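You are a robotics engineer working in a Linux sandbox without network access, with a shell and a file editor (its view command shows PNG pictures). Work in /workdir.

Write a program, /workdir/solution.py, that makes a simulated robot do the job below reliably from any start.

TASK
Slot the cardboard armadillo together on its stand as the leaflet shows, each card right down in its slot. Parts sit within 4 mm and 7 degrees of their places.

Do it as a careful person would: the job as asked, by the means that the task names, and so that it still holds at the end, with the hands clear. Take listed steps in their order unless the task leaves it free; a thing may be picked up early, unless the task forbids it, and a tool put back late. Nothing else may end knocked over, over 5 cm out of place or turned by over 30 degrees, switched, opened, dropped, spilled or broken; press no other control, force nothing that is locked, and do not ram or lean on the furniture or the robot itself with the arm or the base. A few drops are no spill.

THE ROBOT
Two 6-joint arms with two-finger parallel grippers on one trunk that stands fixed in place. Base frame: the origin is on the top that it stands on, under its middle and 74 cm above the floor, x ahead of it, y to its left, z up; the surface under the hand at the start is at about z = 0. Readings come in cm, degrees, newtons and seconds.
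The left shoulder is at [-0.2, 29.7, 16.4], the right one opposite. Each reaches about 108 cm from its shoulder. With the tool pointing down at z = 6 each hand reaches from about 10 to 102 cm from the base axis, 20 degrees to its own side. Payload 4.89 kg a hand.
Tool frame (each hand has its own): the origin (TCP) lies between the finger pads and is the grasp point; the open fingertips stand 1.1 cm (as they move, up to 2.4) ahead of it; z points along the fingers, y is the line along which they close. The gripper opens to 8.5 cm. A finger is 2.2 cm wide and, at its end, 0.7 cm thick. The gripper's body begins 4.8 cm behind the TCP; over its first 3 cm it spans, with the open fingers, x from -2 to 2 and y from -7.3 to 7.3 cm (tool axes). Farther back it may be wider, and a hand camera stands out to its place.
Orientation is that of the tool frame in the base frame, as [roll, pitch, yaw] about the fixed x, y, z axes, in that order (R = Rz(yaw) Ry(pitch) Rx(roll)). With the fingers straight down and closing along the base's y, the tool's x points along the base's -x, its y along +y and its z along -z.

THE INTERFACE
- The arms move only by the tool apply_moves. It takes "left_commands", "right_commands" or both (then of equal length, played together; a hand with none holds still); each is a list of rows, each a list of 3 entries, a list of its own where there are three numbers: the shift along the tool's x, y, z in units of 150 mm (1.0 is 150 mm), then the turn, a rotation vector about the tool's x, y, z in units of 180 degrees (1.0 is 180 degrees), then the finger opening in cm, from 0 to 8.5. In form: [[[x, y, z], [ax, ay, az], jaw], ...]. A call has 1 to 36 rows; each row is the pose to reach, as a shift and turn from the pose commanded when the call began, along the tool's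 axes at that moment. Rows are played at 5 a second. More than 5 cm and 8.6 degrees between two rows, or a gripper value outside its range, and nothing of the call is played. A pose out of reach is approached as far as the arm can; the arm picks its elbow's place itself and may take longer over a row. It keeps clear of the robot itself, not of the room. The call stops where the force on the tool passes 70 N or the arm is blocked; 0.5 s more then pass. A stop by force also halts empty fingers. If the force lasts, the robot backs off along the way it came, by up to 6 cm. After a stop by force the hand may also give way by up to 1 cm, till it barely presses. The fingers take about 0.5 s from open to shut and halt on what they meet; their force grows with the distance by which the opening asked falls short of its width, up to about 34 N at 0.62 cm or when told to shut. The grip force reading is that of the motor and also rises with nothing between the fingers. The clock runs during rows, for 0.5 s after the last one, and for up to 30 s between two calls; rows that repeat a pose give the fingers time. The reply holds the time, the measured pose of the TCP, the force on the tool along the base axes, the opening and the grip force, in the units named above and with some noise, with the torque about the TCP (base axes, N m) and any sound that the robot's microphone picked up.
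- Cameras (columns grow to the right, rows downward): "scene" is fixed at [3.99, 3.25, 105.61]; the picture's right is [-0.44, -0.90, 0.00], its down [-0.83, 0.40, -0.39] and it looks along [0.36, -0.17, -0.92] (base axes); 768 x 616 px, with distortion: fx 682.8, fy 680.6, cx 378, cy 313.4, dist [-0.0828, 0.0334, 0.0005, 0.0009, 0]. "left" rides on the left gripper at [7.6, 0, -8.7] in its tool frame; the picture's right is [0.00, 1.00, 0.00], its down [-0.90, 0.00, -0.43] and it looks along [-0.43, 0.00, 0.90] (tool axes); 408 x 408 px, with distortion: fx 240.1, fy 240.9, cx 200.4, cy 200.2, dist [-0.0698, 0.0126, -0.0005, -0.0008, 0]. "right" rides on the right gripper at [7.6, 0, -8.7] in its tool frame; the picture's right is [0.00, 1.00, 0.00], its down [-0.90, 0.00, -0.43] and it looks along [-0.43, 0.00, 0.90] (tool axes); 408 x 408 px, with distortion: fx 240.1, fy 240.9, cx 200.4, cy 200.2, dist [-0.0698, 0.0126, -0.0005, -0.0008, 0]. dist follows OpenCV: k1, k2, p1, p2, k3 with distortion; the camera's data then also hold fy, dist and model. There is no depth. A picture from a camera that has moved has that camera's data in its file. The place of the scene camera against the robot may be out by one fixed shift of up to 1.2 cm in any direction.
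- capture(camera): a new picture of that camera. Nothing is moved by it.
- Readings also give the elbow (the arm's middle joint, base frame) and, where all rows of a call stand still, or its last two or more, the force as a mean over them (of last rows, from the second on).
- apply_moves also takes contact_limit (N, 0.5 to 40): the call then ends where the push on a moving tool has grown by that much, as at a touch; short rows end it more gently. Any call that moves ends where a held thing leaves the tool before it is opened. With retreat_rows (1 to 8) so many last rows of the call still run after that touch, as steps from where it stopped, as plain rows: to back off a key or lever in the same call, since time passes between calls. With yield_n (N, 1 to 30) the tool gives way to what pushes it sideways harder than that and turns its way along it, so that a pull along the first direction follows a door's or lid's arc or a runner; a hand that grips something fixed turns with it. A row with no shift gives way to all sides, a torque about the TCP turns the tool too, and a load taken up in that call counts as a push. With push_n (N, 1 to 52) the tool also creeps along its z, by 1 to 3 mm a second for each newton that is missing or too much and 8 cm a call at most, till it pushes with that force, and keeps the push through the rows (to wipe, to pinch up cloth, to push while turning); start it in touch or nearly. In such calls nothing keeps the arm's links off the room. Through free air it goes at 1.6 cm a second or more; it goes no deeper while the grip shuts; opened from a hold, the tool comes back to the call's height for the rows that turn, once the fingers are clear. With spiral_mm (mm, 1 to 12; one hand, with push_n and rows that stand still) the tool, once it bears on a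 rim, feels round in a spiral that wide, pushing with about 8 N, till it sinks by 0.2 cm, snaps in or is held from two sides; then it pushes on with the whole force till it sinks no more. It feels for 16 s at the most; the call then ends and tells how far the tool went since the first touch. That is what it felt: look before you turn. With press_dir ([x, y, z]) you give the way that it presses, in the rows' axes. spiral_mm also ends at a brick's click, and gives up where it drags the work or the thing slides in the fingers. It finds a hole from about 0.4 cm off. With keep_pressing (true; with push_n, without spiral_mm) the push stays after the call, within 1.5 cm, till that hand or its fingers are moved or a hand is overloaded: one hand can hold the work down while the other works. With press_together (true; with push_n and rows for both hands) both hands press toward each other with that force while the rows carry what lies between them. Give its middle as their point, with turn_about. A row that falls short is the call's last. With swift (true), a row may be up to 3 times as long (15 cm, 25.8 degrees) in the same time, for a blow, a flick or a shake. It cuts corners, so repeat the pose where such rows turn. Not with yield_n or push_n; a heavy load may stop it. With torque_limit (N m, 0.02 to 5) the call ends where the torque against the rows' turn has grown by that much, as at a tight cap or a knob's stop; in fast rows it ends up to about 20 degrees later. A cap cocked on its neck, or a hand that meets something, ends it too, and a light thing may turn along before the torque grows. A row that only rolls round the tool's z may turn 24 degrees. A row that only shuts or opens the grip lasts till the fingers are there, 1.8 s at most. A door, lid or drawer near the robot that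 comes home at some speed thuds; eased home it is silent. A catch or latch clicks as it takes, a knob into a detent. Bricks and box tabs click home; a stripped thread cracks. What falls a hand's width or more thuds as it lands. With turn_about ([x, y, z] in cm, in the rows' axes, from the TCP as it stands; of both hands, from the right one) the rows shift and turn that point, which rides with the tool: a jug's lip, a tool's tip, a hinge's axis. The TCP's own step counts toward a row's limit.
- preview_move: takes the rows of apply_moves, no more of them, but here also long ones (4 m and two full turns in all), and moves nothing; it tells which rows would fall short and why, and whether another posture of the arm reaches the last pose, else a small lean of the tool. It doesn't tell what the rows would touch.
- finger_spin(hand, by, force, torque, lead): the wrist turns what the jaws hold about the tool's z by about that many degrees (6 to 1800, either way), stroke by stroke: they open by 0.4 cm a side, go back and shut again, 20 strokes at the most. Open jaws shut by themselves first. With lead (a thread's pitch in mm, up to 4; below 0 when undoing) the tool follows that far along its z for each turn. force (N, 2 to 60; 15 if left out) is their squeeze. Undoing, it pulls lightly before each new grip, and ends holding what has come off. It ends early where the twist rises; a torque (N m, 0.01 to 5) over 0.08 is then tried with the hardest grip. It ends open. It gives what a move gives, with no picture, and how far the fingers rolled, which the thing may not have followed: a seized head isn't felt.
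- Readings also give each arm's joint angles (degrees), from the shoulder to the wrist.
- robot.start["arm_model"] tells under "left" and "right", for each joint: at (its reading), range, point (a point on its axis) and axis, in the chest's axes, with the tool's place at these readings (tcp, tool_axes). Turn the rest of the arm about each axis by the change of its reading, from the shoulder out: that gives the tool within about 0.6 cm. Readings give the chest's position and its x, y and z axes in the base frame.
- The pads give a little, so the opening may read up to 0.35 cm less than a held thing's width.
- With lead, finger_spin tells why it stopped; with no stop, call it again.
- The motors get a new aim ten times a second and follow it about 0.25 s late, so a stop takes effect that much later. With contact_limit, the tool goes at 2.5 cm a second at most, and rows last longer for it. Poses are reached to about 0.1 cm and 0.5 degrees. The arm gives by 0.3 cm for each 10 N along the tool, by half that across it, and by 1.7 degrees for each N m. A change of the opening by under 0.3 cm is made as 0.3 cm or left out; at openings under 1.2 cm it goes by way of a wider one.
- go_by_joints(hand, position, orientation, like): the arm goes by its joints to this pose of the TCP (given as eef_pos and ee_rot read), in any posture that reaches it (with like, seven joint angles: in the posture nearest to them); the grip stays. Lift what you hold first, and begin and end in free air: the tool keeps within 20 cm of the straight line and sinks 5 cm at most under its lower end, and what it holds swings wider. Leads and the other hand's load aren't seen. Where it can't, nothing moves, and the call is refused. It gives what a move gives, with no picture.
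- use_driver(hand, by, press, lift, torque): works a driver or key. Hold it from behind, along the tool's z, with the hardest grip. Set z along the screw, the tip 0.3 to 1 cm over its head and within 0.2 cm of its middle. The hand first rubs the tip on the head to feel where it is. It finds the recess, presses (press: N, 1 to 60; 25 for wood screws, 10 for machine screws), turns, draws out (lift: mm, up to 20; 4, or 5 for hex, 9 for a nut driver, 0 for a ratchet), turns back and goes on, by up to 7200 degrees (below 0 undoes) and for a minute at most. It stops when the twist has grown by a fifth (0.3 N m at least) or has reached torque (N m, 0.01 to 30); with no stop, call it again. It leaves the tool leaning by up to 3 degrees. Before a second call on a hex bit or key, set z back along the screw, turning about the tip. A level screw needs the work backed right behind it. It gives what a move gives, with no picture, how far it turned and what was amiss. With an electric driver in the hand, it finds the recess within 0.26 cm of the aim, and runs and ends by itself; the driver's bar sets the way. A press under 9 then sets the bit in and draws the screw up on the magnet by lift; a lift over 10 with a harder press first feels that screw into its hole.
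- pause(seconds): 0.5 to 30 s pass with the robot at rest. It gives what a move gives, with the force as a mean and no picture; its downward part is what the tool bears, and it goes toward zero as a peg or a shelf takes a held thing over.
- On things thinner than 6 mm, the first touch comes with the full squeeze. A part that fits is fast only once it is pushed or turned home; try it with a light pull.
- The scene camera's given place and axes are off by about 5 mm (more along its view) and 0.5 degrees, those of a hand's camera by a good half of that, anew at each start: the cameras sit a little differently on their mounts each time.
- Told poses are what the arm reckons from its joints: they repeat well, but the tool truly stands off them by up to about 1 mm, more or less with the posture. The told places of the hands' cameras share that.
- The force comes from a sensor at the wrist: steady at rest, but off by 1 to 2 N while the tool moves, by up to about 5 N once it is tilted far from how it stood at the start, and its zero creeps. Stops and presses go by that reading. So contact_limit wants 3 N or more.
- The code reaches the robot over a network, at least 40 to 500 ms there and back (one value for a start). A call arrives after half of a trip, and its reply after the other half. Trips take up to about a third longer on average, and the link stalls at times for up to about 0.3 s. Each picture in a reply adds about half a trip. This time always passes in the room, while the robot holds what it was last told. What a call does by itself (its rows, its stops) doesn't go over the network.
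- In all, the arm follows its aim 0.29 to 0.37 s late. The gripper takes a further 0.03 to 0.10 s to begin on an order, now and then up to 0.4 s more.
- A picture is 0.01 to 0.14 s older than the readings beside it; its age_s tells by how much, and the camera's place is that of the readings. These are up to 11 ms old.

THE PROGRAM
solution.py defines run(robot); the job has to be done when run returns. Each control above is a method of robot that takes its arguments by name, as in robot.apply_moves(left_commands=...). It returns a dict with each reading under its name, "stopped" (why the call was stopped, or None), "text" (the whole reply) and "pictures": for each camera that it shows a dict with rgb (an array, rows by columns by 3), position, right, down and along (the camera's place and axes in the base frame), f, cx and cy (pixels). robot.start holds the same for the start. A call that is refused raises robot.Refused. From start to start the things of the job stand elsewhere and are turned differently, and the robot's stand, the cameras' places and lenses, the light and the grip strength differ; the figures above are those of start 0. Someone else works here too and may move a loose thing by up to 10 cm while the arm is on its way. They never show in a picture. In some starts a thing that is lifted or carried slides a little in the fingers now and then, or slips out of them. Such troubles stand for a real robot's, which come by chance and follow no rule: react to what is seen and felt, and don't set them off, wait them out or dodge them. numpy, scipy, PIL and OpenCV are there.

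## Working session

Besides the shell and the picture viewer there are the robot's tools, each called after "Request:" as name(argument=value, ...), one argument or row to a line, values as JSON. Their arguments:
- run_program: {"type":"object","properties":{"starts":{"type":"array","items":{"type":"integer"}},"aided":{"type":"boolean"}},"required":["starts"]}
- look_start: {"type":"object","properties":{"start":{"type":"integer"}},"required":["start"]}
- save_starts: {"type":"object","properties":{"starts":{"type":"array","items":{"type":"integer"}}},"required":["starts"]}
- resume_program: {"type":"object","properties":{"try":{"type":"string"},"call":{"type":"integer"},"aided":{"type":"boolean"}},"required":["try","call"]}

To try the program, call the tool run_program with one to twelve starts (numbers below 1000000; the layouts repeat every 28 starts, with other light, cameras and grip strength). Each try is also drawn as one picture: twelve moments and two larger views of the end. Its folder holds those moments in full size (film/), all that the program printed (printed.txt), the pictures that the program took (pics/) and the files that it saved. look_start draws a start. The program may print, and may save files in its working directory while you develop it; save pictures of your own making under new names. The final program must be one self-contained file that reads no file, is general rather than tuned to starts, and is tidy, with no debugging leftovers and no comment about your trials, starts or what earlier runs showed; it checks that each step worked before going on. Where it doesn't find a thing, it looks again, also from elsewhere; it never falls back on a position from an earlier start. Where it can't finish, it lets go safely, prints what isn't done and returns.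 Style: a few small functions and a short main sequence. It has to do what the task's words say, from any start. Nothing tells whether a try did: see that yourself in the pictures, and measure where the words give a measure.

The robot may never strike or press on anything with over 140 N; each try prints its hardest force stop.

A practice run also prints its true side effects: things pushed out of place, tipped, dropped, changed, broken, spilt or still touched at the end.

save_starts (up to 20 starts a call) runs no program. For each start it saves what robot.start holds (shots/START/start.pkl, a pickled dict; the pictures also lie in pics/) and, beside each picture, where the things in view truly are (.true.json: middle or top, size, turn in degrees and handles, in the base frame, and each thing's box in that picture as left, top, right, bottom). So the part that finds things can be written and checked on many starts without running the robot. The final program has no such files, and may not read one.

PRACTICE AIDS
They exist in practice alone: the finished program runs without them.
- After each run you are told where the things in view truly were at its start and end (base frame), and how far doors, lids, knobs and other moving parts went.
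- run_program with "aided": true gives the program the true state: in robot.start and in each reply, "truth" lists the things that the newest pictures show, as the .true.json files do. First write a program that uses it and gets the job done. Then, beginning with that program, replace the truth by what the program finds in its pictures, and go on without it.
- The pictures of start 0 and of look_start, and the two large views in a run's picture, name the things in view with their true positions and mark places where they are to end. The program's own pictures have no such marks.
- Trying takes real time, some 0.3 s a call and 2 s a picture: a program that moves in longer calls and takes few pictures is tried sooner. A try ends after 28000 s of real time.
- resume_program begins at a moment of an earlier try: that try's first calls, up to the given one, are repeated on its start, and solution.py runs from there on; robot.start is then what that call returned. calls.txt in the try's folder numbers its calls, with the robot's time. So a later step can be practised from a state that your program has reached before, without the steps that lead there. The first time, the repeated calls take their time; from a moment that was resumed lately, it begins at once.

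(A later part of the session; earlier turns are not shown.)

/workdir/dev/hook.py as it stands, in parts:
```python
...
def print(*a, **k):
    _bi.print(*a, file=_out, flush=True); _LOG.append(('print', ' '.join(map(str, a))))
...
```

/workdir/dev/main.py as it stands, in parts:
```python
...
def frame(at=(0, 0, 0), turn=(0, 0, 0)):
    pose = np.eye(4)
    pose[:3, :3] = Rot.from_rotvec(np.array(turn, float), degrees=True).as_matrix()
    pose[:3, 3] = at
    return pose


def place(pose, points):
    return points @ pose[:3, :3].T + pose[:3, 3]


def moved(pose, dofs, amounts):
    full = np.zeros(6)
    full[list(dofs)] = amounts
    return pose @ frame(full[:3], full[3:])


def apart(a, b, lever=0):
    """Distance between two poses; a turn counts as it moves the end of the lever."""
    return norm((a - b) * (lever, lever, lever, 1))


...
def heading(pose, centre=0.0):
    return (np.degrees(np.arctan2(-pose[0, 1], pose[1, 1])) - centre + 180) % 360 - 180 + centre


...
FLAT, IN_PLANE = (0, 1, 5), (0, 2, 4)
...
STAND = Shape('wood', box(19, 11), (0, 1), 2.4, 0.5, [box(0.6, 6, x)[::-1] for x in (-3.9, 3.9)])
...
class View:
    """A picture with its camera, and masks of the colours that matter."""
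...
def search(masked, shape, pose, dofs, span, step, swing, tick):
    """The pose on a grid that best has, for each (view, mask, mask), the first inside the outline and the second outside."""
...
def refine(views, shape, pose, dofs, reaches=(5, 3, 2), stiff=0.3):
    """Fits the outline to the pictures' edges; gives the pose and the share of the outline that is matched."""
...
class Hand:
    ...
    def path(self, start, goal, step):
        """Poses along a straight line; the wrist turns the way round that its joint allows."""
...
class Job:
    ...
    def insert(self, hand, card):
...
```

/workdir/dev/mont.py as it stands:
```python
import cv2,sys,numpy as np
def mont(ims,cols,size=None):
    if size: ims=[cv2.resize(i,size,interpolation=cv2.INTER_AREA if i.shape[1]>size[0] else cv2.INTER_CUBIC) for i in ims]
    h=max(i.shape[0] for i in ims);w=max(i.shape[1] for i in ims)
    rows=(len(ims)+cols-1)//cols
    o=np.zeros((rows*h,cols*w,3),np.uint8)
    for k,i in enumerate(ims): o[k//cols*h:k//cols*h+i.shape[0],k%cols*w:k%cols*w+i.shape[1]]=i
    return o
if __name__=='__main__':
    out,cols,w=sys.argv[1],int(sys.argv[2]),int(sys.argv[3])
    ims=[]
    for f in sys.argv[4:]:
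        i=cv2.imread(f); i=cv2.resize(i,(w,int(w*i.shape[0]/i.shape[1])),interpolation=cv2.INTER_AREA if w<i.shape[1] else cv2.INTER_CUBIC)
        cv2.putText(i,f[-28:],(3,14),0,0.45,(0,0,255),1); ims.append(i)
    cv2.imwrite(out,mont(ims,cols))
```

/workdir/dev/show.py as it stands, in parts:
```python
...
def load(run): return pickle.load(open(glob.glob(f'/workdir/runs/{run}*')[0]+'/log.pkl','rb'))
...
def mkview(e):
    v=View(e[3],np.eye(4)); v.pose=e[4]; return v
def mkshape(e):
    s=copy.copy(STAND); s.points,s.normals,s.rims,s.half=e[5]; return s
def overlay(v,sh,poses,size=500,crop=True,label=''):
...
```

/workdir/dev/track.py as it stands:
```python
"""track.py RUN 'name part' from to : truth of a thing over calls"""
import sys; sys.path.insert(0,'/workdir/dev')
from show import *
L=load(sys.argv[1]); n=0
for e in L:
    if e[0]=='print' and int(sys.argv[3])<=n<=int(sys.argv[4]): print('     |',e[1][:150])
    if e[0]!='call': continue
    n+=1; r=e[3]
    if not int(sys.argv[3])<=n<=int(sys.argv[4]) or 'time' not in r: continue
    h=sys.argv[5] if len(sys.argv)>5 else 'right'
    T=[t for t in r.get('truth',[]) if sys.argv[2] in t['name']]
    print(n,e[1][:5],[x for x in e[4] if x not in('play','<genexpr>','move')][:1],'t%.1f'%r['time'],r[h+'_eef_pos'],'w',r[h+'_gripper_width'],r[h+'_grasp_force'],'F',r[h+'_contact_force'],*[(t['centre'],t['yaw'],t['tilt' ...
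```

View /workdir/runs/023_start17/film.png

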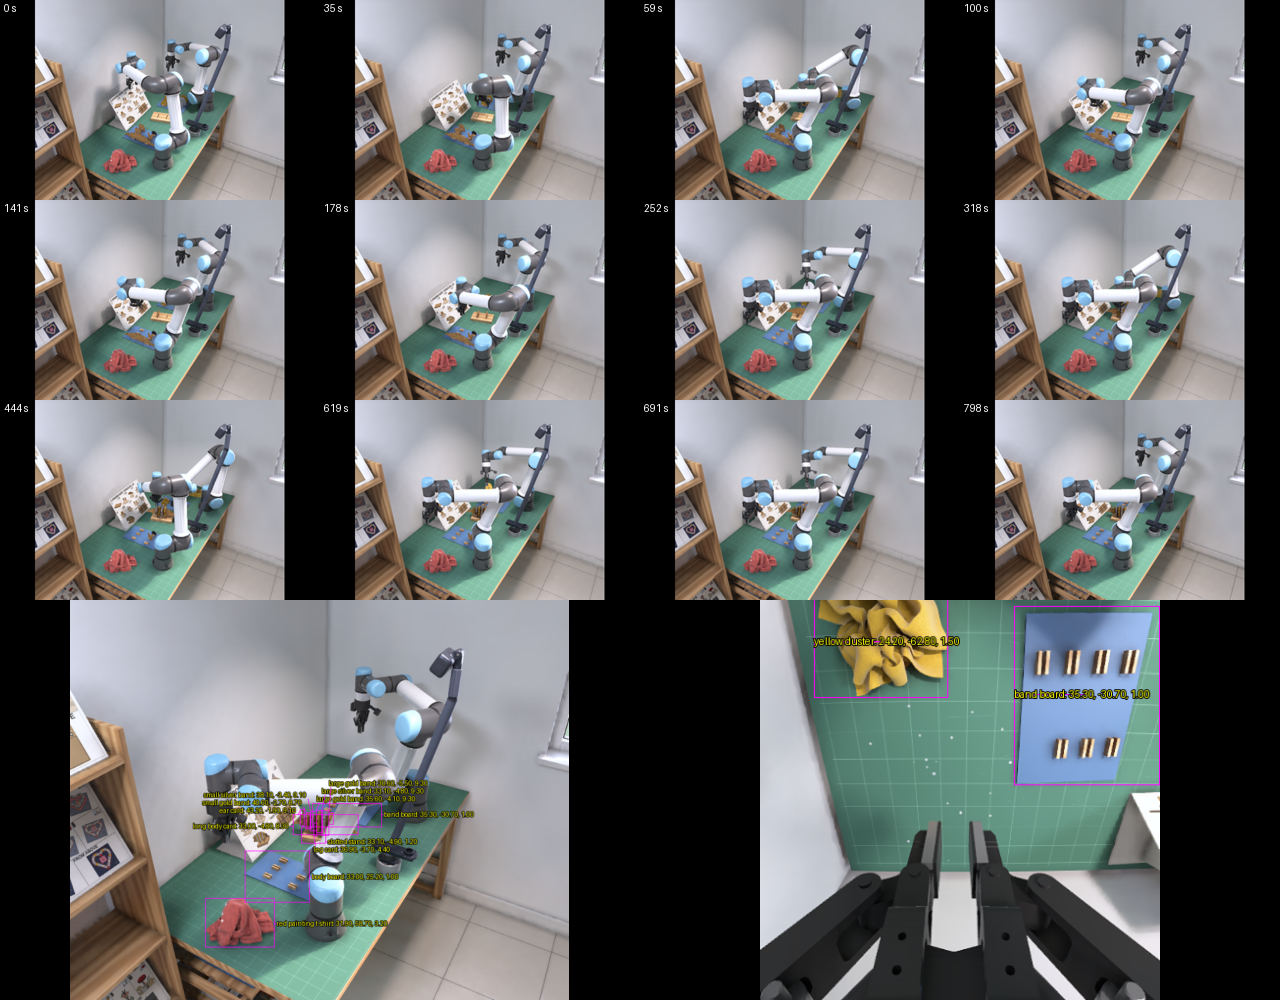

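```bash
cd /workdir/dev; sed -n 407,413p ../runs/023_start11/calls.txt | cut -c1-150; cat > seatdbg.py <<'E'
"""seatdbg.py RUN 'name' from to : card against the body, by truth"""
import sys; sys.path.insert(0,'/workdir/dev')
from show import *
L=pickle.load(open(f'/workdir/runs/{sys.argv[1]}/log.pkl','rb')); n=0
for e in L:
    on=int(sys.argv[3])<=n<=int(sys.argv[4])
    if e[0]=='print' and on: print('    |',e[1][:100])
    if e[0]!='call': continue
    n+=1; r=e[3]
    if not on or e[1]!='apply_moves': continue
    B=[t for t in r['truth'] if 'body card' in t['name']]; S=[t for t in r['truth'] if 'stand' in t['name']]; h=[k for k in e[2] if 'commands' in k][0].split('_')[0]
    if not B: continue
    F=frame(B[0]['centre'],(0,0,B[0]['yaw']))
    print(n,[x for x in e[4] if x not in('play','<genexpr>','move')][0],h[0],'F',(np.array(r[h+'_contact_force'])@F[:3,:3]).round(0),'body',B[0]['centre'],B[0]['yaw'],B[0]['tilt'],'stand',[t['centre'][:2] for t in S],[(place(inv(F),np.array(t['centre'])).round(2),t['tilt'],(t['yaw']-B[0]['yaw']+90)%180-90) for t in r['truth'] if sys.argv[2] in t['name']])
E
python3 seatdbg.py 023_start9 tail 316 345; python3 seatdbg.py 023_start15 tail 316 333
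cat > /workdir/solution.py <<'E'
import numpy as np
def run(robot):
    for k in range(6):
        r = robot.apply_moves(right_commands=[[[0, 0, -0.5 / 15], [0, 0, 0], 0]] + [[[0, 0, -0.5 / 15], [0, 0, 0], 0]] * 2)
        print(r['right_eef_pos'], r['right_contact_force'], r['right_gripper_width'], [(t['centre'], t['tilt']) for t in r['truth'] if 'ear' in t['name']])
    robot.capture(camera='right'); robot.capture(camera='left')
E
```

```text
407 900.7 s apply_moves
408 902.1 s apply_moves
409 904.3 s apply_moves
410 908.1 s apply_moves
411 909.7 s apply_moves
412 914.2 s apply_moves
317 inspect r F [ 0. -0. -0.] body [43.1, 2.6, 8.3] 100.0 0 stand [[43.1, 2.6]] [(array([19.34,  3.7 , 16.5 ]), 28, -45.0)]
    |   held share 0.72 [0.08 0.04] -0.2
318 find l F [ 0. -0.  0.] body [43.1, 2.6, 8.3] 100.0 0 stand [[43.1, 2.6]] [(array([-0.05, -1.41, 15.1 ]), 1, 0.0)]
    |   locate 172 score 0.34 share 0.64 [-1.1  0. ] 0.02
320 reach l F [-0. -0. -0.] body [43.1, 2.6, 8.3] 100.0 0 stand [[43.1, 2.6]] [(array([11.48,  0.01,  9.  ]), 1, 0.0)]
321 reach r F [-0. -0. -0.] body [43.1, 2.6, 8.3] 100.0 0 stand [[43.1, 2.6]] [(array([11.48,  0.01,  9.  ]), 1, 0.0)]
322 close_on r F [-0. -0. -0.] body [43.1, 2.6, 8.3] 100.0 0 stand [[43.1, 2.6]] [(array([11.48,  0.01,  9.  ]), 1, 0.0)]
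323 grip r F [-0. -0. -0.] body [43.1, 2.6, 8.3] 100.0 0 stand [[43.1, 2.6]] [(array([11.48,  0.01,  9.  ]), 1, 0.0)]
    |   body share 0.51 [0.02 0.04] 3.68
325 lower l F [ 0. -1.  1.] body [43.1, 2.6, 8.3] 100.0 0 stand [[43.1, 2.6]] [(array([11.36, -0.07,  2.5 ]), 0, 3.0)]
326 push_down l F [ 0. -0.  2.] body [43.1, 2.6, 8.3] 100.0 1 stand [[43.1, 2.6]] [(array([11.34, -0.17,  0.2 ]), 0, 4.0)]
    |   seat [ 0.05 -0.03  1.  ] True
327 lower l F [-1. -1. -2.] body [43.1, 2.6, 8.4] 100.0 1 stand [[43.1, 2.6]] [(array([11.46, -0.09,  0.5 ]), 0, 4.0)]
328 push_down l F [ 0. -1.  2.] body [43.1, 2.6, 8.3] 100.0 1 stand [[43.1, 2.6]] [(array([11.56, -0.11,  0.1 ]), 0, 4.0)]
    |   seat [0.01 0.15 0.9 ] True
329 lower l F [ 1. -0. -2.] body [43.1, 2.6, 8.4] 100.0 1 stand [[43.1, 2.6]] [(array([11.26, -0.06,  0.3 ]), 0, 4.0)]
330 push_down l F [ 1. -1.  2.] body [43.1, 2.6, 8.4] 100.0 1 stand [[43.1, 2.6]] [(array([11.26, -0.06,  0.1 ]), 1, 4.0)]
    |   seat [ 0.01 -0.13  0.95] True
331 lower l F [-2.  0. -2.] body [43.2, 2.6, 8.5] 99.0 1 stand [[43.1, 2.6]] [(array([11.34,  0.03,  0.2 ]), 0, 5.0)]
332 push_down l F [-1.  1.  3.] body [43.2, 2.6, 8.4] 99.0 1 stand [[43.1, 2.6]] [(array([11.36,  0.12,  0.  ]), 1, 5.0)]
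    |   seat [ 0.12 -0.03  0.91] True
333 lower l F [-0. -1. -2.] body [43.0, 2.6, 8.5] 100.0 1 stand [[43.1, 2.6]] [(array([11.36, -0.07,  0.2 ]), 0, 4.0)]
334 push_down l F [ 1. -1.  2.] body [43.1, 2.6, 8.4] 100.0 2 stand [[43.1, 2.6]] [(array([11.38,  0.02,  0.  ]), 1, 4.0)]
    |   seat [-0.09  0.03  0.85] True
335 lower l F [-1. -1. -2.] body [43.0, 2.6, 8.5] 100.0 2 stand [[43.1, 2.6]] [(array([11.67, -0.03,  0.1 ]), 0, 4.0)]
336 push_down l F [ 0. -1.  3.] body [43.1, 2.6, 8.4] 100.0 2 stand [[43.1, 2.6]] [(array([11.67, -0.03, -0.3 ]), 1, 4.0)]
    |   seat [-0.01  0.27  0.64] True
337 grip l F [-0. -0.  0.] body [43.1, 2.6, 8.4] 100.0 2 stand [[43.1, 2.6]] [(array([11.67, -0.03, -0.2 ]), 0, 4.0)]
338 press l F [ 0. -1. -0.] body [43.1, 2.6, 8.4] 100.0 2 stand [[43.1, 2.6]] [(array([11.67, -0.03, -0.2 ]), 0, 4.0)]
339 press l F [-0. -1.  0.] body [43.1, 2.6, 8.4] 100.0 2 stand [[43.1, 2.6]] [(array([11.67, -0.03, -0.2 ]), 0, 4.0)]
340 push_down l F [ 0. -1.  2.] body [43.1, 2.7, 8.5] 100.0 3 stand [[43.1, 2.6]] [(array([11.57, -0.01, -0.4 ]), 1, 3.0)]
    |   press 0.48 True
    | tail ring: it is not right down in its slot
341 go_home l F [-1.  0. -0.] body [43.1, 2.7, 8.5] 100.0 2 stand [[43.1, 2.6]] [(array([11.57, -0.01, -0.4 ]), 0, 3.0)]
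342 grip r F [ 0. -1. -1.] body [43.1, 2.7, 8.3] 100.0 0 stand [[43.1, 2.6]] [(array([11.67, -0.03,  0.1 ]), 2, 3.0)]
343 go_home r F [-0. -0. -0.] body [43.1, 2.7, 8.3] 100.0 0 stand [[43.1, 2.6]] [(array([11.67, -0.03,  0.1 ]), 2, 3.0)]
344 seek l F [ 1. -1. -0.] body [43.1, 2.7, 8.3] 100.0 0 stand [[43.1, 2.6]] [(array([11.67, -0.03,  0.1 ]), 2, 3.0)]
346 seek l F [ 0. -0.  0.] body [43.1, 2.7, 8.3] 100.0 0 stand [[43.1, 2.6]] [(array([11.67, -0.03,  0.1 ]), 2, 3.0)]
317 inspect r F [-0. -0.  0.] body [33.5, -14.3, 8.3] 106.0 0 stand [[33.5, -14.4]] [(array([ 33.15, -12.11,  16.5 ]), 27, -50.0)]
    |   held share 0.78 [-0.02  0.07] -1.4
318 find l F [-0. -0. -0.] body [33.5, -14.3, 8.3] 106.0 0 stand [[33.5, -14.4]] [(array([ 0.15, -1.29, 15.3 ]), 0, 1.0)]
    |   locate 172 score 0.34 share 0.70 [ 0.09 -0.11] -0.17
320 reach l F [ 0. -0.  0.] body [33.5, -14.3, 8.3] 106.0 0 stand [[33.5, -14.4]] [(array([10.38, -0.06,  9.  ]), 1, 0.0)]
321 reach r F [-1. -1.  0.] body [33.5, -14.3, 8.3] 106.0 0 stand [[33.5, -14.4]] [(array([10.38, -0.06,  9.  ]), 2, 0.0)]
322 close_on r F [-0. -1.  0.] body [33.5, -14.3, 8.3] 106.0 0 stand [[33.5, -14.4]] [(array([10.38, -0.06,  9.  ]), 1, 0.0)]
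323 grip r F [ 0. -2.  1.] body [33.5, -14.3, 8.3] 106.0 1 stand [[33.5, -14.4]] [(array([10.38, -0.06,  9.  ]), 1, 0.0)]
    |   body share 0.91 [0.   0.07] -0.11
325 lower l F [0. 0. 0.] body [33.4, -14.3, 8.3] 106.0 1 stand [[33.5, -14.4]] [(array([10.26, -0.13,  2.5 ]), 2, 0.0)]
326 push_down l F [-0. -0. -2.] body [33.5, -14.3, 8.6] 106.0 1 stand [[33.5, -14.4]] [(array([10.38, -0.06, -0.3 ]), 2, 0.0)]
    |   seat [-0.01  0.03  0.78] True
327 lower l F [-2. -0. -1.] body [33.5, -14.4, 8.8] 106.0 2 stand [[33.5, -14.4]] [(array([10.48, -0.09, -0.2 ]), 1, 1.0)]
328 push_down l F [-2.  1.  7.] body [33.6, -14.3, 8.3] 106.0 1 stand [[33.5, -14.4]] [(array([10.38, -0.06, -0.9 ]), 2, 1.0)]
    |   seat [ 0.08  0.07 -0.09] False
329 grip l F [-0. -0.  1.] body [33.5, -14.4, 8.4] 106.0 0 stand [[33.5, -14.4]] [(array([10.48, -0.09, -0.8 ]), 2, 1.0)]
330 press l F [-0.  0. -0.] body [33.5, -14.4, 8.4] 106.0 0 stand [[33.5, -14.4]] [(array([10.51,  0.  , -0.8 ]), 2, 1.0)]
331 press l F [-0. -0.  1.] body [33.5, -14.4, 8.4] 106.0 0 stand [[33.5, -14.4]] [(array([10.51,  0.  , -0.8 ]), 2, 1.0)]
332 push_down l F [1. 0. 6.] body [33.5, -14.4, 8.3] 106.0 1 stand [[33.5, -14.4]] [(array([10.38, -0.06, -0.9 ]), 2, 1.0)]
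    |   press -0.19 False
333 go_home l F [-1.  0. -0.] body [33.5, -14.3, 8.3] 106.0 1 stand [[33.5, -14.4]] [(array([10.41,  0.03, -0.8 ]), 1, 1.0)]
334 grip r F [ 1. -0.  0.] body [33.5, -14.3, 8.3] 106.0 0 stand [[33.5, -14.4]] [(array([10.41,  0.03, -0.8 ]), 0, 1.0)]
```

```bash
cd /workdir/dev; python3 - <<'E'
import sys; sys.path.insert(0,'.')
from show import *
L=load('023_start9'); n=0; out=[]
for e in L:
    if e[0]=='call': n+=1
    if e[0]=='fit' and n in (290,319,324) : out.append(overlay(mkview(e),mkshape(e),[e[6],e[7][0]],500,False,str(n)))
cv2.imwrite('/workdir/view/a.png',mont(out,3))
E
grep -h "locate 172" ../runs/023_start*/out.txt | awk '{print $4,$6}' | sort -n | awk 'NR<6||NR%30==0'
```

```text
0.30 0.68
0.31 0.58
0.32 0.68
0.32 0.69
0.32 1.00
0.42 0.84
0.49 0.78
0.55 0.87
0.62 0.73
```

View /workdir/view/a.png

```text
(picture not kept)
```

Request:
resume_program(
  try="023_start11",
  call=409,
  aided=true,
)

```text
start 11: the program ran to its end; ended at 913 s after 8 calls; force stops 0; side effects: ar ears is still touched; ar body is still touched; picture: runs/024_start11/film.png
truly, at the start (base frame, cm): slotted stand middle [35.5, -7.3, 1.2], turned -109.0 degrees; leg card middle [39.0, 15.0, 4.0], turned -90.0 degrees; leg card middle [39.0, 9.5, 4.0], turned -90.0 degrees; small gold band middle [41.0, -32.8, 3.7], turned -91.0 degrees; small silver band middle [26.8, -37.3, 4.4], turned -91.0 degrees; large gold band middle [40.7, -42.4, 4.8], turned -91.0 degrees; large silver band middle [26.7, -42.1, 5.0], turned -91.0 degrees; large gold band middle [26.6, -46.8, 4.8], turned -91.0 degrees; small silver band middle [27.0, -32.5, 4.4], turned -91.0 degrees; small gold band middle [40.8, -37.6, 3.7],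 turned -91.0 degrees; ear card middle [27.0, 15.0, 3.9], turned -90.0 degrees; black tail ring middle [27.0, 9.5, 2.9], turned -90.0 degrees; long body card middle [32.9, 21.0, 4.3], turned -180.0 degrees; armadillo leaflet middle [61.4, -14.1, 13.3], turned -90.0 degrees; yellow duster middle [24.2, -72.8, 1.5], its own corners [[33.6, -79.1, 0.1], [30.9, -64.0, 2.0], [14.4, -68.0, 0.1], [21.9, -83.4, 0.1]], 30% lying open; body board middle [33.0, 15.0, 1.0], turned -90.0 degrees
truly, at the end (base frame, cm): slotted stand middle [35.6, -7.3, 1.2], turned -108.0 degrees; leg card middle [34.4, -11.0, 4.4], turned -108.0 degrees; leg card middle [36.8, -3.6, 4.4], turned -108.0 degrees; small gold band middle [38.1, 0.1, 8.8], turned -110.0 degrees; small silver band middle [34.0, -12.2, 9.1], turned -109.0 degrees; large gold band middle [34.8, -9.8, 9.4], turned -109.0 degrees; large silver band middle [35.6, -7.3, 9.4], turned 72.0 degrees; large gold band middle [36.4, -4.8, 9.4], turned -108.0 degrees; small silver band middle [37.3, -2.4, 9.3], turned -108.0 degrees; small gold band middle [33.2, -14.7, 8.9], turned -109.0 degrees; ear card middle [32.3, -17.3, 11.9], turned -109.0 degrees; black tail ring middle [38.9, 2.7, 7.7], turned -109.0 degrees; long body card middle [35.6, -7.2, 8.3], turned 72.0 degrees; body board middle [33.0, 14.9, 1.0], turned -90.0 degrees; band board middle [33.8, -39.8, 1.0], turned -91.0 degrees; armadillo leaflet middle [61.4, -14.1, 13.3], turned -90.0 degrees
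[32.38, -17.31, 13.98] [0.9, 0.6, -0.7] 0.0 [([32.3, -17.3, 9.5], 1)]
[32.37, -17.31, 14.49] [0.3, 0.8, -0.9] 0.0 [([32.3, -17.3, 10.0], 1)]
[32.37, -17.31, 15.0] [0.7, 0.4, -1.3] 0.0 [([32.3, -17.3, 10.5], 1)]
[32.37, -17.32, 15.49] [0.5, 0.9, -1.0] 0.0 [([32.3, -17.3, 11.0], 1)]
[32.37, -17.31, 16.0] [0.6, 0.6, -0.4] 0.0 [([32.3, -17.3, 11.5], 1)]
[32.35, -17.3, 16.49] [0.6, 0.3, -0.8] 0.0 [([32.3, -17.3, 12.0], 1)]
```

```bash
cd /workdir
ls runs/024_start11/pics; python3 - <<'E'
import cv2,glob,numpy as np
f=sorted(glob.glob('/workdir/runs/024_start11/pics/*.png'))
ims=[cv2.resize(cv2.imread(x),(612,612),interpolation=cv2.INTER_CUBIC) for x in f[-2:]]
cv2.imwrite('/workdir/view/a.png',np.hstack(ims))
E
```

```text
471_right.json
471_right.png
472_left.json
472_left.png
```

View /workdir/view/a.png

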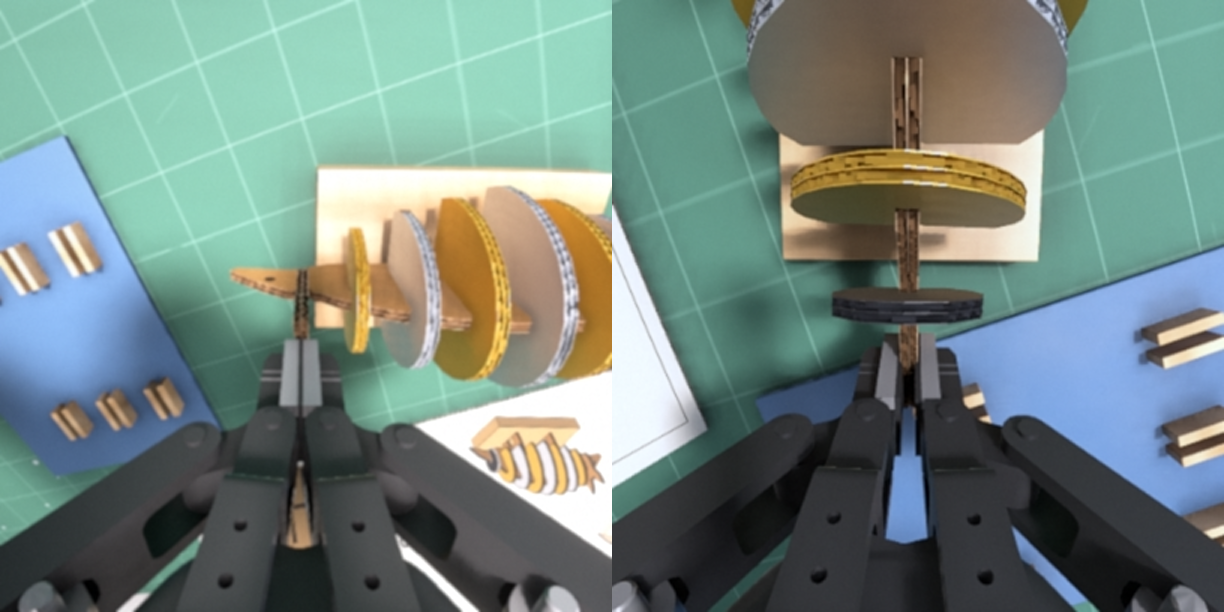

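```bash
cat > /workdir/solution.py <<'E'
import numpy as np
def run(robot):
    def show(r): print(r['right_eef_pos'], r['right_contact_force'], r['right_gripper_width'], [(t['centre'], t['tilt'], t['yaw']) for t in r['truth'] if 'ear' in t['name'] or 'small gold' in t['name']])
    show(robot.apply_moves(right_commands=[[[0, 0, 0], [0, 0, 0], 1.3]] * 3))
    show(robot.apply_moves(right_commands=[[[0, 0, -k / 5], [0, 0, 0], 1.3] for k in (1, 2, 2)]))
    robot.apply_moves(left_commands=[[[0, 0, 0], [0, 0, 0], 1.6]] * 3)
    show(robot.apply_moves(left_commands=[[[0, 0, -k / 5], [0, 0, 0], 1.6] for k in (1, 2, 2)]))
E
```

```text
(no output)
```

Request:
resume_program(
  try="023_start11",
  call=409,
  aided=true,
)

```text
start 11: the program ran to its end; ended at 910 s after 4 calls; force stops 0; side effects: none; picture: runs/025_start11/film.png
truly, at the start (base frame, cm): slotted stand middle [35.5, -7.3, 1.2], turned -109.0 degrees; leg card middle [39.0, 15.0, 4.0], turned -90.0 degrees; leg card middle [39.0, 9.5, 4.0], turned -90.0 degrees; small gold band middle [41.0, -32.8, 3.7], turned -91.0 degrees; small silver band middle [26.8, -37.3, 4.4], turned -91.0 degrees; large gold band middle [40.7, -42.4, 4.8], turned -91.0 degrees; large silver band middle [26.7, -42.1, 5.0], turned -91.0 degrees; large gold band middle [26.6, -46.8, 4.8], turned -91.0 degrees; small silver band middle [27.0, -32.5, 4.4], turned -91.0 degrees; small gold band middle [40.8, -37.6, 3.7], turned -91.0 degrees; ear card middle [27.0, 15.0, 3.9], turned -90.0 degrees; black tail ring middle [27.0, 9.5, 2.9], turned -90.0 degrees; long body card middle [32.9, 21.0, 4.3], turned -180.0 degrees; armadillo leaflet middle [61.4, -14.1, 13.3], turned -90.0 degrees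; yellow duster middle [24.2, -72.8, 1.5], its own corners [[33.6, -79.1, 0.1], [30.9, -64.0, 2.0], [14.4, -68.0, 0.1], [21.9, -83.4, 0.1]], 30% lying open; body board middle [33.0, 15.0, 1.0], turned -90.0 degrees
truly, at the end (base frame, cm): slotted stand middle [35.6, -7.3, 1.2], turned -108.0 degrees; leg card middle [34.4, -11.0, 4.4], turned -108.0 degrees; leg card middle [36.8, -3.6, 4.4], turned -108.0 degrees; small gold band middle [38.0, 0.1, 8.7], turned -110.0 degrees; small silver band middle [34.0, -12.3, 9.1], turned -109.0 degrees; large gold band middle [34.8, -9.8, 9.3], turned -109.0 degrees; large silver band middle [35.6, -7.3, 9.3], turned 72.0 degrees; large gold band middle [36.4, -4.9, 9.3], turned -108.0 degrees; small silver band middle [37.2, -2.4, 9.1], turned -108.0 degrees; small gold band middle [33.1, -14.8, 8.9], turned -109.0 degrees; ear card middle [32.3, -17.3, 9.1], turned -108.0 degrees; black tail ring middle [38.9, 2.6, 7.5], turned -109.0 degrees; long body card middle [35.6, -7.2, 8.3], turned 72.0 degrees; body board middle [33.0, 14.9, 1.0], turned -90.0 degrees; band board middle [33.8, -39.8, 1.0], turned -91.0 degrees; armadillo leaflet middle [61.4, -14.1, 13.3], turned -90.0 degrees
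[32.36, -17.35, 13.49] [0.7, 0.4, -0.5] 1.27 [([38.1, 0.1, 8.8], 3, -110.0), ([33.2, -14.7, 8.9], 2, -109.0), ([32.3, -17.3, 9.0], 1, -108.0)]
[32.39, -17.31, 19.48] [0.5, 0.5, -1.1] 1.27 [([38.1, 0.1, 8.8], 3, -110.0), ([33.1, -14.7, 8.9], 2, -109.0), ([32.3, -17.3, 9.0], 1, -108.0)]
[32.39, -17.3, 19.47] [0.6, 0.3, -1.2] 1.27 [([38.0, 0.1, 8.7], 2, -110.0), ([33.1, -14.8, 8.9], 1, -109.0), ([32.3, -17.3, 9.1], 0, -108.0)]
```

```bash
cd /workdir/dev; cat > t_loc.py <<'E'
"""stand fit variants on logged pictures"""
import sys,os; sys.path.insert(0,'/workdir/dev')
from show import *
from multiprocessing import Pool
def cases():
    if os.path.exists('/tmp/stand.pkl'): return pickle.load(open('/tmp/stand.pkl','rb'))
    out=[]
    for d in sorted(glob.glob('/workdir/runs/023*')+glob.glob('/workdir/runs/018*')):
        L=pickle.load(open(d+'/log.pkl','rb')); n=0; T=None
        for e in L:
            if e[0]=='call':
                n+=1; T=([t for t in e[3].get('truth',[]) if 'stand' in t['name']]+[T])[0]
            if e[0]=='fit' and e[2]=='locate' and len(e[5][0])==172 and n>46:
                p=e[7][0]; yaw=T['yaw']+180*round((heading(p)-T['yaw'])/180)
                out.append((d[14:]+':%d'%n,e[3],e[4],frame(T['centre'],(0,0,yaw))))
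    pickle.dump(out,open('/tmp/stand.pkl','wb')); return out
def one(c):
    cv2.setNumThreads(1)
    tag,pic,cam,true=c; v=View(pic,np.eye(4)); v.pose=cam; rng=np.random.default_rng(1); res=[]
    wood=v.warm*~v.colours['gold']*~v.colours['brown']
    for mask in (v.warm,np.float32(wood)):
        masked=[(v,mask,v.ground)]
        for off in (0,1,1):
            g=moved(true,FLAT,rng.uniform(-1,1,3)*(4,4,15)*off)
            _,p=search(masked,STAND,g,FLAT,12,1.0,24,6); sc,p=search(masked,STAND,p,FLAT,1.5,0.3,6,1.5); p,sh=refine([v],STAND,p,FLAT)
            res.append((apart(p,true),sc,sh))
    p,sh=refine([v],STAND,true,FLAT); res.append((apart(p,true),0,sh))
    return tag,np.array(res)
if __name__=='__main__':
    R=Pool(2).map(one,cases()); A=np.array([r for _,r in R]); print(len(R))
    print('bad',(A[...,0]>0.3).sum(0)); print('min score',A[...,1].min(0)); print('min share',A[...,2].min(0)); print('err95',np.percentile(A[...,0],95,0))
    for t,r in R:
        if r[:,0].max()>0.3: print(t,r[:,0],r[:,1],r[:,2])
E
time python3 t_loc.py; python3 track.py 023_start11 'small gold' 345 412 right 2>&1 | cut -c1-150 | awk 'NR<14'
```

```text
257
bad [3 0 0 0 0 0 0]
min score [0.29 0.27 0.29 0.29 0.28 0.29 0.  ]
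min share [0.57 0.56 0.58 0.57 0.58 0.58 0.57]
err95 [0.17 0.16 0.16 0.16 0.16 0.16 0.16]
018_start2:343 [1.05 0.05 0.06 0.05 0.06 0.06 0.05] [0.36 0.42 0.4  0.42 0.34 0.35 0.  ] [0.58 0.67 0.66 0.67 0.67 0.68 0.67]
018_start21:316 [0.99 0.04 0.02 0.03 0.02 0.02 0.03] [0.31 0.37 0.34 0.37 0.31 0.34 0.  ] [0.58 0.66 0.66 0.65 0.65 0.62 0.65]
023_start15:319 [0.71 0.03 0.02 0.03 0.03 0.03 0.03] [0.35 0.4  0.38 0.42 0.3  0.35 0.  ] [0.61 0.67 0.7  0.66 0.67 0.67 0.66]
345 apply ['lower'] t756.8 [34.73, -15.35, 16.35] w 0.52 32.5 F [0.5, 0.4, 0.0] ([38.1, 0.1, 8.7], -109.0, 1) ([33.1, -14.8, 13.8], -109.0, 0) 
346 apply ['push_down'] t761.8 [34.75, -15.31, 11.23] w 0.52 32.6 F [1.4, 1.4, 2.2] ([38.1, 0.1, 8.7], -109.0, 1) ([33.1, -14.8, 8.7], -109.0, 1) STOP
     |   seat [-0.04  0.04  0.  ] True
347 apply ['grip'] t763.4 [34.75, -15.31, 11.23] w 1.27 0.1 F [0.9, 1.3, -0.4] ([38.1, 0.1, 8.7], -109.0, 1) ([33.1, -14.7, 8.7], -109.0, 1) 
348 apply ['press'] t765.1 [34.75, -15.3, 16.67] w 1.27 0.1 F [1.1, 0.3, -0.6] ([38.1, 0.1, 8.7], -109.0, 1) ([33.1, -14.7, 8.7], -109.0, 1) 
349 apply ['press'] t766.5 [33.1, -14.81, 15.37] w 0.0 28.4 F [0.5, 0.7, -0.8] ([38.1, 0.1, 8.7], -109.0, 1) ([33.1, -14.7, 8.7], -109.0, 1) 
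350 apply ['push_down'] t768.7 [33.2, -14.75, 14.03] w 0.0 24.6 F [-0.2, -0.2, 8.7] ([38.1, 0.1, 8.8], -109.0, 2) ([33.2, -14.7, 8.6], -109.0, 1) 
     |   press -0.17 False
351 apply ['go_home'] t772.5 [39.96, -51.97, 33.75] w 0.0 28.2 F [0.6, 1.6, -1.0] ([38.1, 0.1, 8.7], -109.0, 1) ([33.1, -14.7, 8.9], -109.0, 2) 
352 apply ['grip'] t774.1 [39.95, -51.97, 33.76] w 0.0 28.0 F [0.6, 1.2, -1.2] ([38.0, 0.1, 8.7], -109.0, 1) ([33.1, -14.7, 8.9], -109.0, 1) 
353 apply ['go_home'] t778.7 [39.96, -51.96, 33.77] w 0.0 28.0 F [0.5, 1.2, -0.9] ([38.0, 0.1, 8.7], -109.0, 1) ([33.1, -14.7, 8.9], -109.0, 1) 
354 apply ['find'] t781.7 [39.94, -51.98, 33.76] w 0.0 28.1 F [0.9, 1.4, -0.8] ([38.0, 0.1, 8.7], -109.0, 1) ([33.1, -14.7, 8.9], -109.0, 1) 
     |   locate 98 score 0.69 share 0.49 [ 0.04 -0.12] 0.23
real	1m16.766s
user	2m21.412s
sys	0m1.314s
```

```bash
cd /workdir/dev; python3 joints.py 023_start25 210 241 | grep -v seek | cut -c1-260; python3 joints.py 023_start11 236 238 | cut -c1-260;python3 joints.py 023_start20 180 180 | cut -c1-260
```

```text
210 go_home r 17 [ 39.8 -52.1  33.7] [ 180.   -0. -180.] q [-39. -23.   0. 109.  86.  90. -39.] el [ -6. -31.  56.] F 1.0 []
211 find r 7 [ 32.5 -32.7  23.9] [-180.    0. -173.] q [ -9. -35.   0. 130.  95.  90. -16.] el [-18. -38.  51.] F 0.0 []
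213 pick r 3 [ 36.  -28.8  22. ] [ 180.    0. -180.] q [ -0. -26.   0. 128. 102.  90.  -1.] el [-12. -41.  55.] F 1.0 []
214 preview r every row is in reach
     | second large gold band right lean 0
215 reach r 8 [ 25.5 -40.6  20.1] [ 180.    0. -173.] q [-39. -55.   0. 140.  85.  90. -46.] el [-20. -19.  41.] F 1.0 ["right hand out of reach, approached as far as the arm can: row 5 (row 5: the arm would meet the robot's body; "]
     | second large gold band: the right hand cannot get there
216 go_home r 10 [ 40. -52.  34.] [-180.    0.  180.] q [-38. -22.   0. 109.  86.  90. -38.] el [ -6. -31.  56.] F 1.0 []
217 find r 7 [ 32.3 -32.8  24. ] [-180.    0. -173.] q [ -9. -36.   0. 130.  94.  90. -17.] el [-18. -37.  51.] F 0.0 []
219 pick r 3 [ 36.  -28.8  21.9] [180.   0. 180.] q [ -0. -26.   0. 128. 103.  90.  -0.] el [-12. -41.  55.] F 1.0 []
220 preview r every row is in reach
     | second large gold band right lean 0
221 reach r 8 [ 25.5 -40.7  20. ] [-180.   -0. -173.] q [-39. -55.   0. 140.  85.  90. -46.] el [-20. -20.  41.] F 1.0 ["right hand out of reach, approached as far as the arm can: row 6 (row 6: the arm would meet the robot's body; "]
     | second large gold band: the right hand cannot get there
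222 go_home r 10 [ 39.9 -52.1  34. ] [-180.    0.  180.] q [-39. -23.   0. 109.  86.  90. -39.] el [ -6. -31.  56.] F 1.0 []
     |   fallen share 0.89 [ 23.41 -41.06   4.04] tilt 90 score 0.47
231 go_home r 22 [ 40. -52.  34.] [-180.   -0. -180.] q [-38. -22.   0. 109.  86.  90. -39.] el [ -6. -31.  56.] F 1.0 []
232 preview r every row is in reach
     |   plans 373:0rF
233 reach r 9 [ 25.6 -40.8  15.8] [-180.   -0. -173.] q [-39. -55.   0. 146.  91.  90. -46.] el [-21. -20.  41.] F 1.0 []
234 close_on r 3 [ 25.5 -40.8   7.8] [ 180.   -0. -173.] q [-40. -52.   0. 157. 105.  90. -47.] el [-19. -20.  43.] F 1.0 []
235 grip r 3 [ 25.5 -40.8   7.8] [ 180.   -0. -173.] q [-40. -52.   0. 157. 105.  90. -47.] el [-19. -20.  43.] F 1.0 []
236 draw_out r 3 [ 25.5 -40.8   8.6] [ 180.   -0. -173.] q [-40. -52.   0. 156. 104.  90. -47.] el [-19. -20.  42.] F 1.0 []
237 lift r 5 [ 25.5 -40.8  10.8] [ 180.   -0. -173.] q [-40. -54.   0. 153.  99.  90. -47.] el [-20. -20.  42.] F 1.0 ["right hand out of reach, approached as far as the arm can: row 4 (row 4: the arm would meet the robot's body; "]
238 lift r 4 [ 30.4 -40.8  20. ] [ 180.   -0. -173.] q [-30. -42.   0. 137.  95.  90. -38.] el [-18. -27.  48.] F 1.0 []
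239 go_home r 9 [ 39.9 -52.   34.1] [-180.    0.  180.] q [-39. -23.   0. 109.  86.  90. -39.] el [ -6. -31.  56.] F 0.0 []
240 inspect r 9 [ 38.  -21.   26.9] [ 152.    0. -145.] q [ -2. -14.   0. 113.  81.  68. -41.] el [ -4. -41.  58.] F 2.0 []
241 inspect l 19 [ 32.2 -16.6  31.4] [180.  27. 125.] q [ 54.   7.   0.  98. 132.  90.  -1.] el [ 8. 38. 59.] F 1.0 []
236 go_home r 17 [ 39.9 -51.9  33.8] [-180.   -0. -180.] q [-38. -23.   0. 109.  86.  90. -38.] el [ -6. -31.  56.] F 1.0 []
237 find l 25 [ 36.6 -38.8  24. ] [-180.    0.  179.] q [60. 66.  0.  1. 68. 90. 59.] el [25.  8. 33.] F 1.0 ['left hand out of reach, approached as far as the arm can: row 24 (row 24: joint 3 at its end (1 is at the shou']
180 seek r 13 [ 41.5 -34.5  22. ] [180.   0. -14.] q [ -10.  -19.    0.  124.  105.   90. -176.] el [ -8. -39.  56.] F 1.0 ['right hand out of reach, approached as far as the arm can: row 12 (row 12: joint 6 at its end (1 is at the sho']
```

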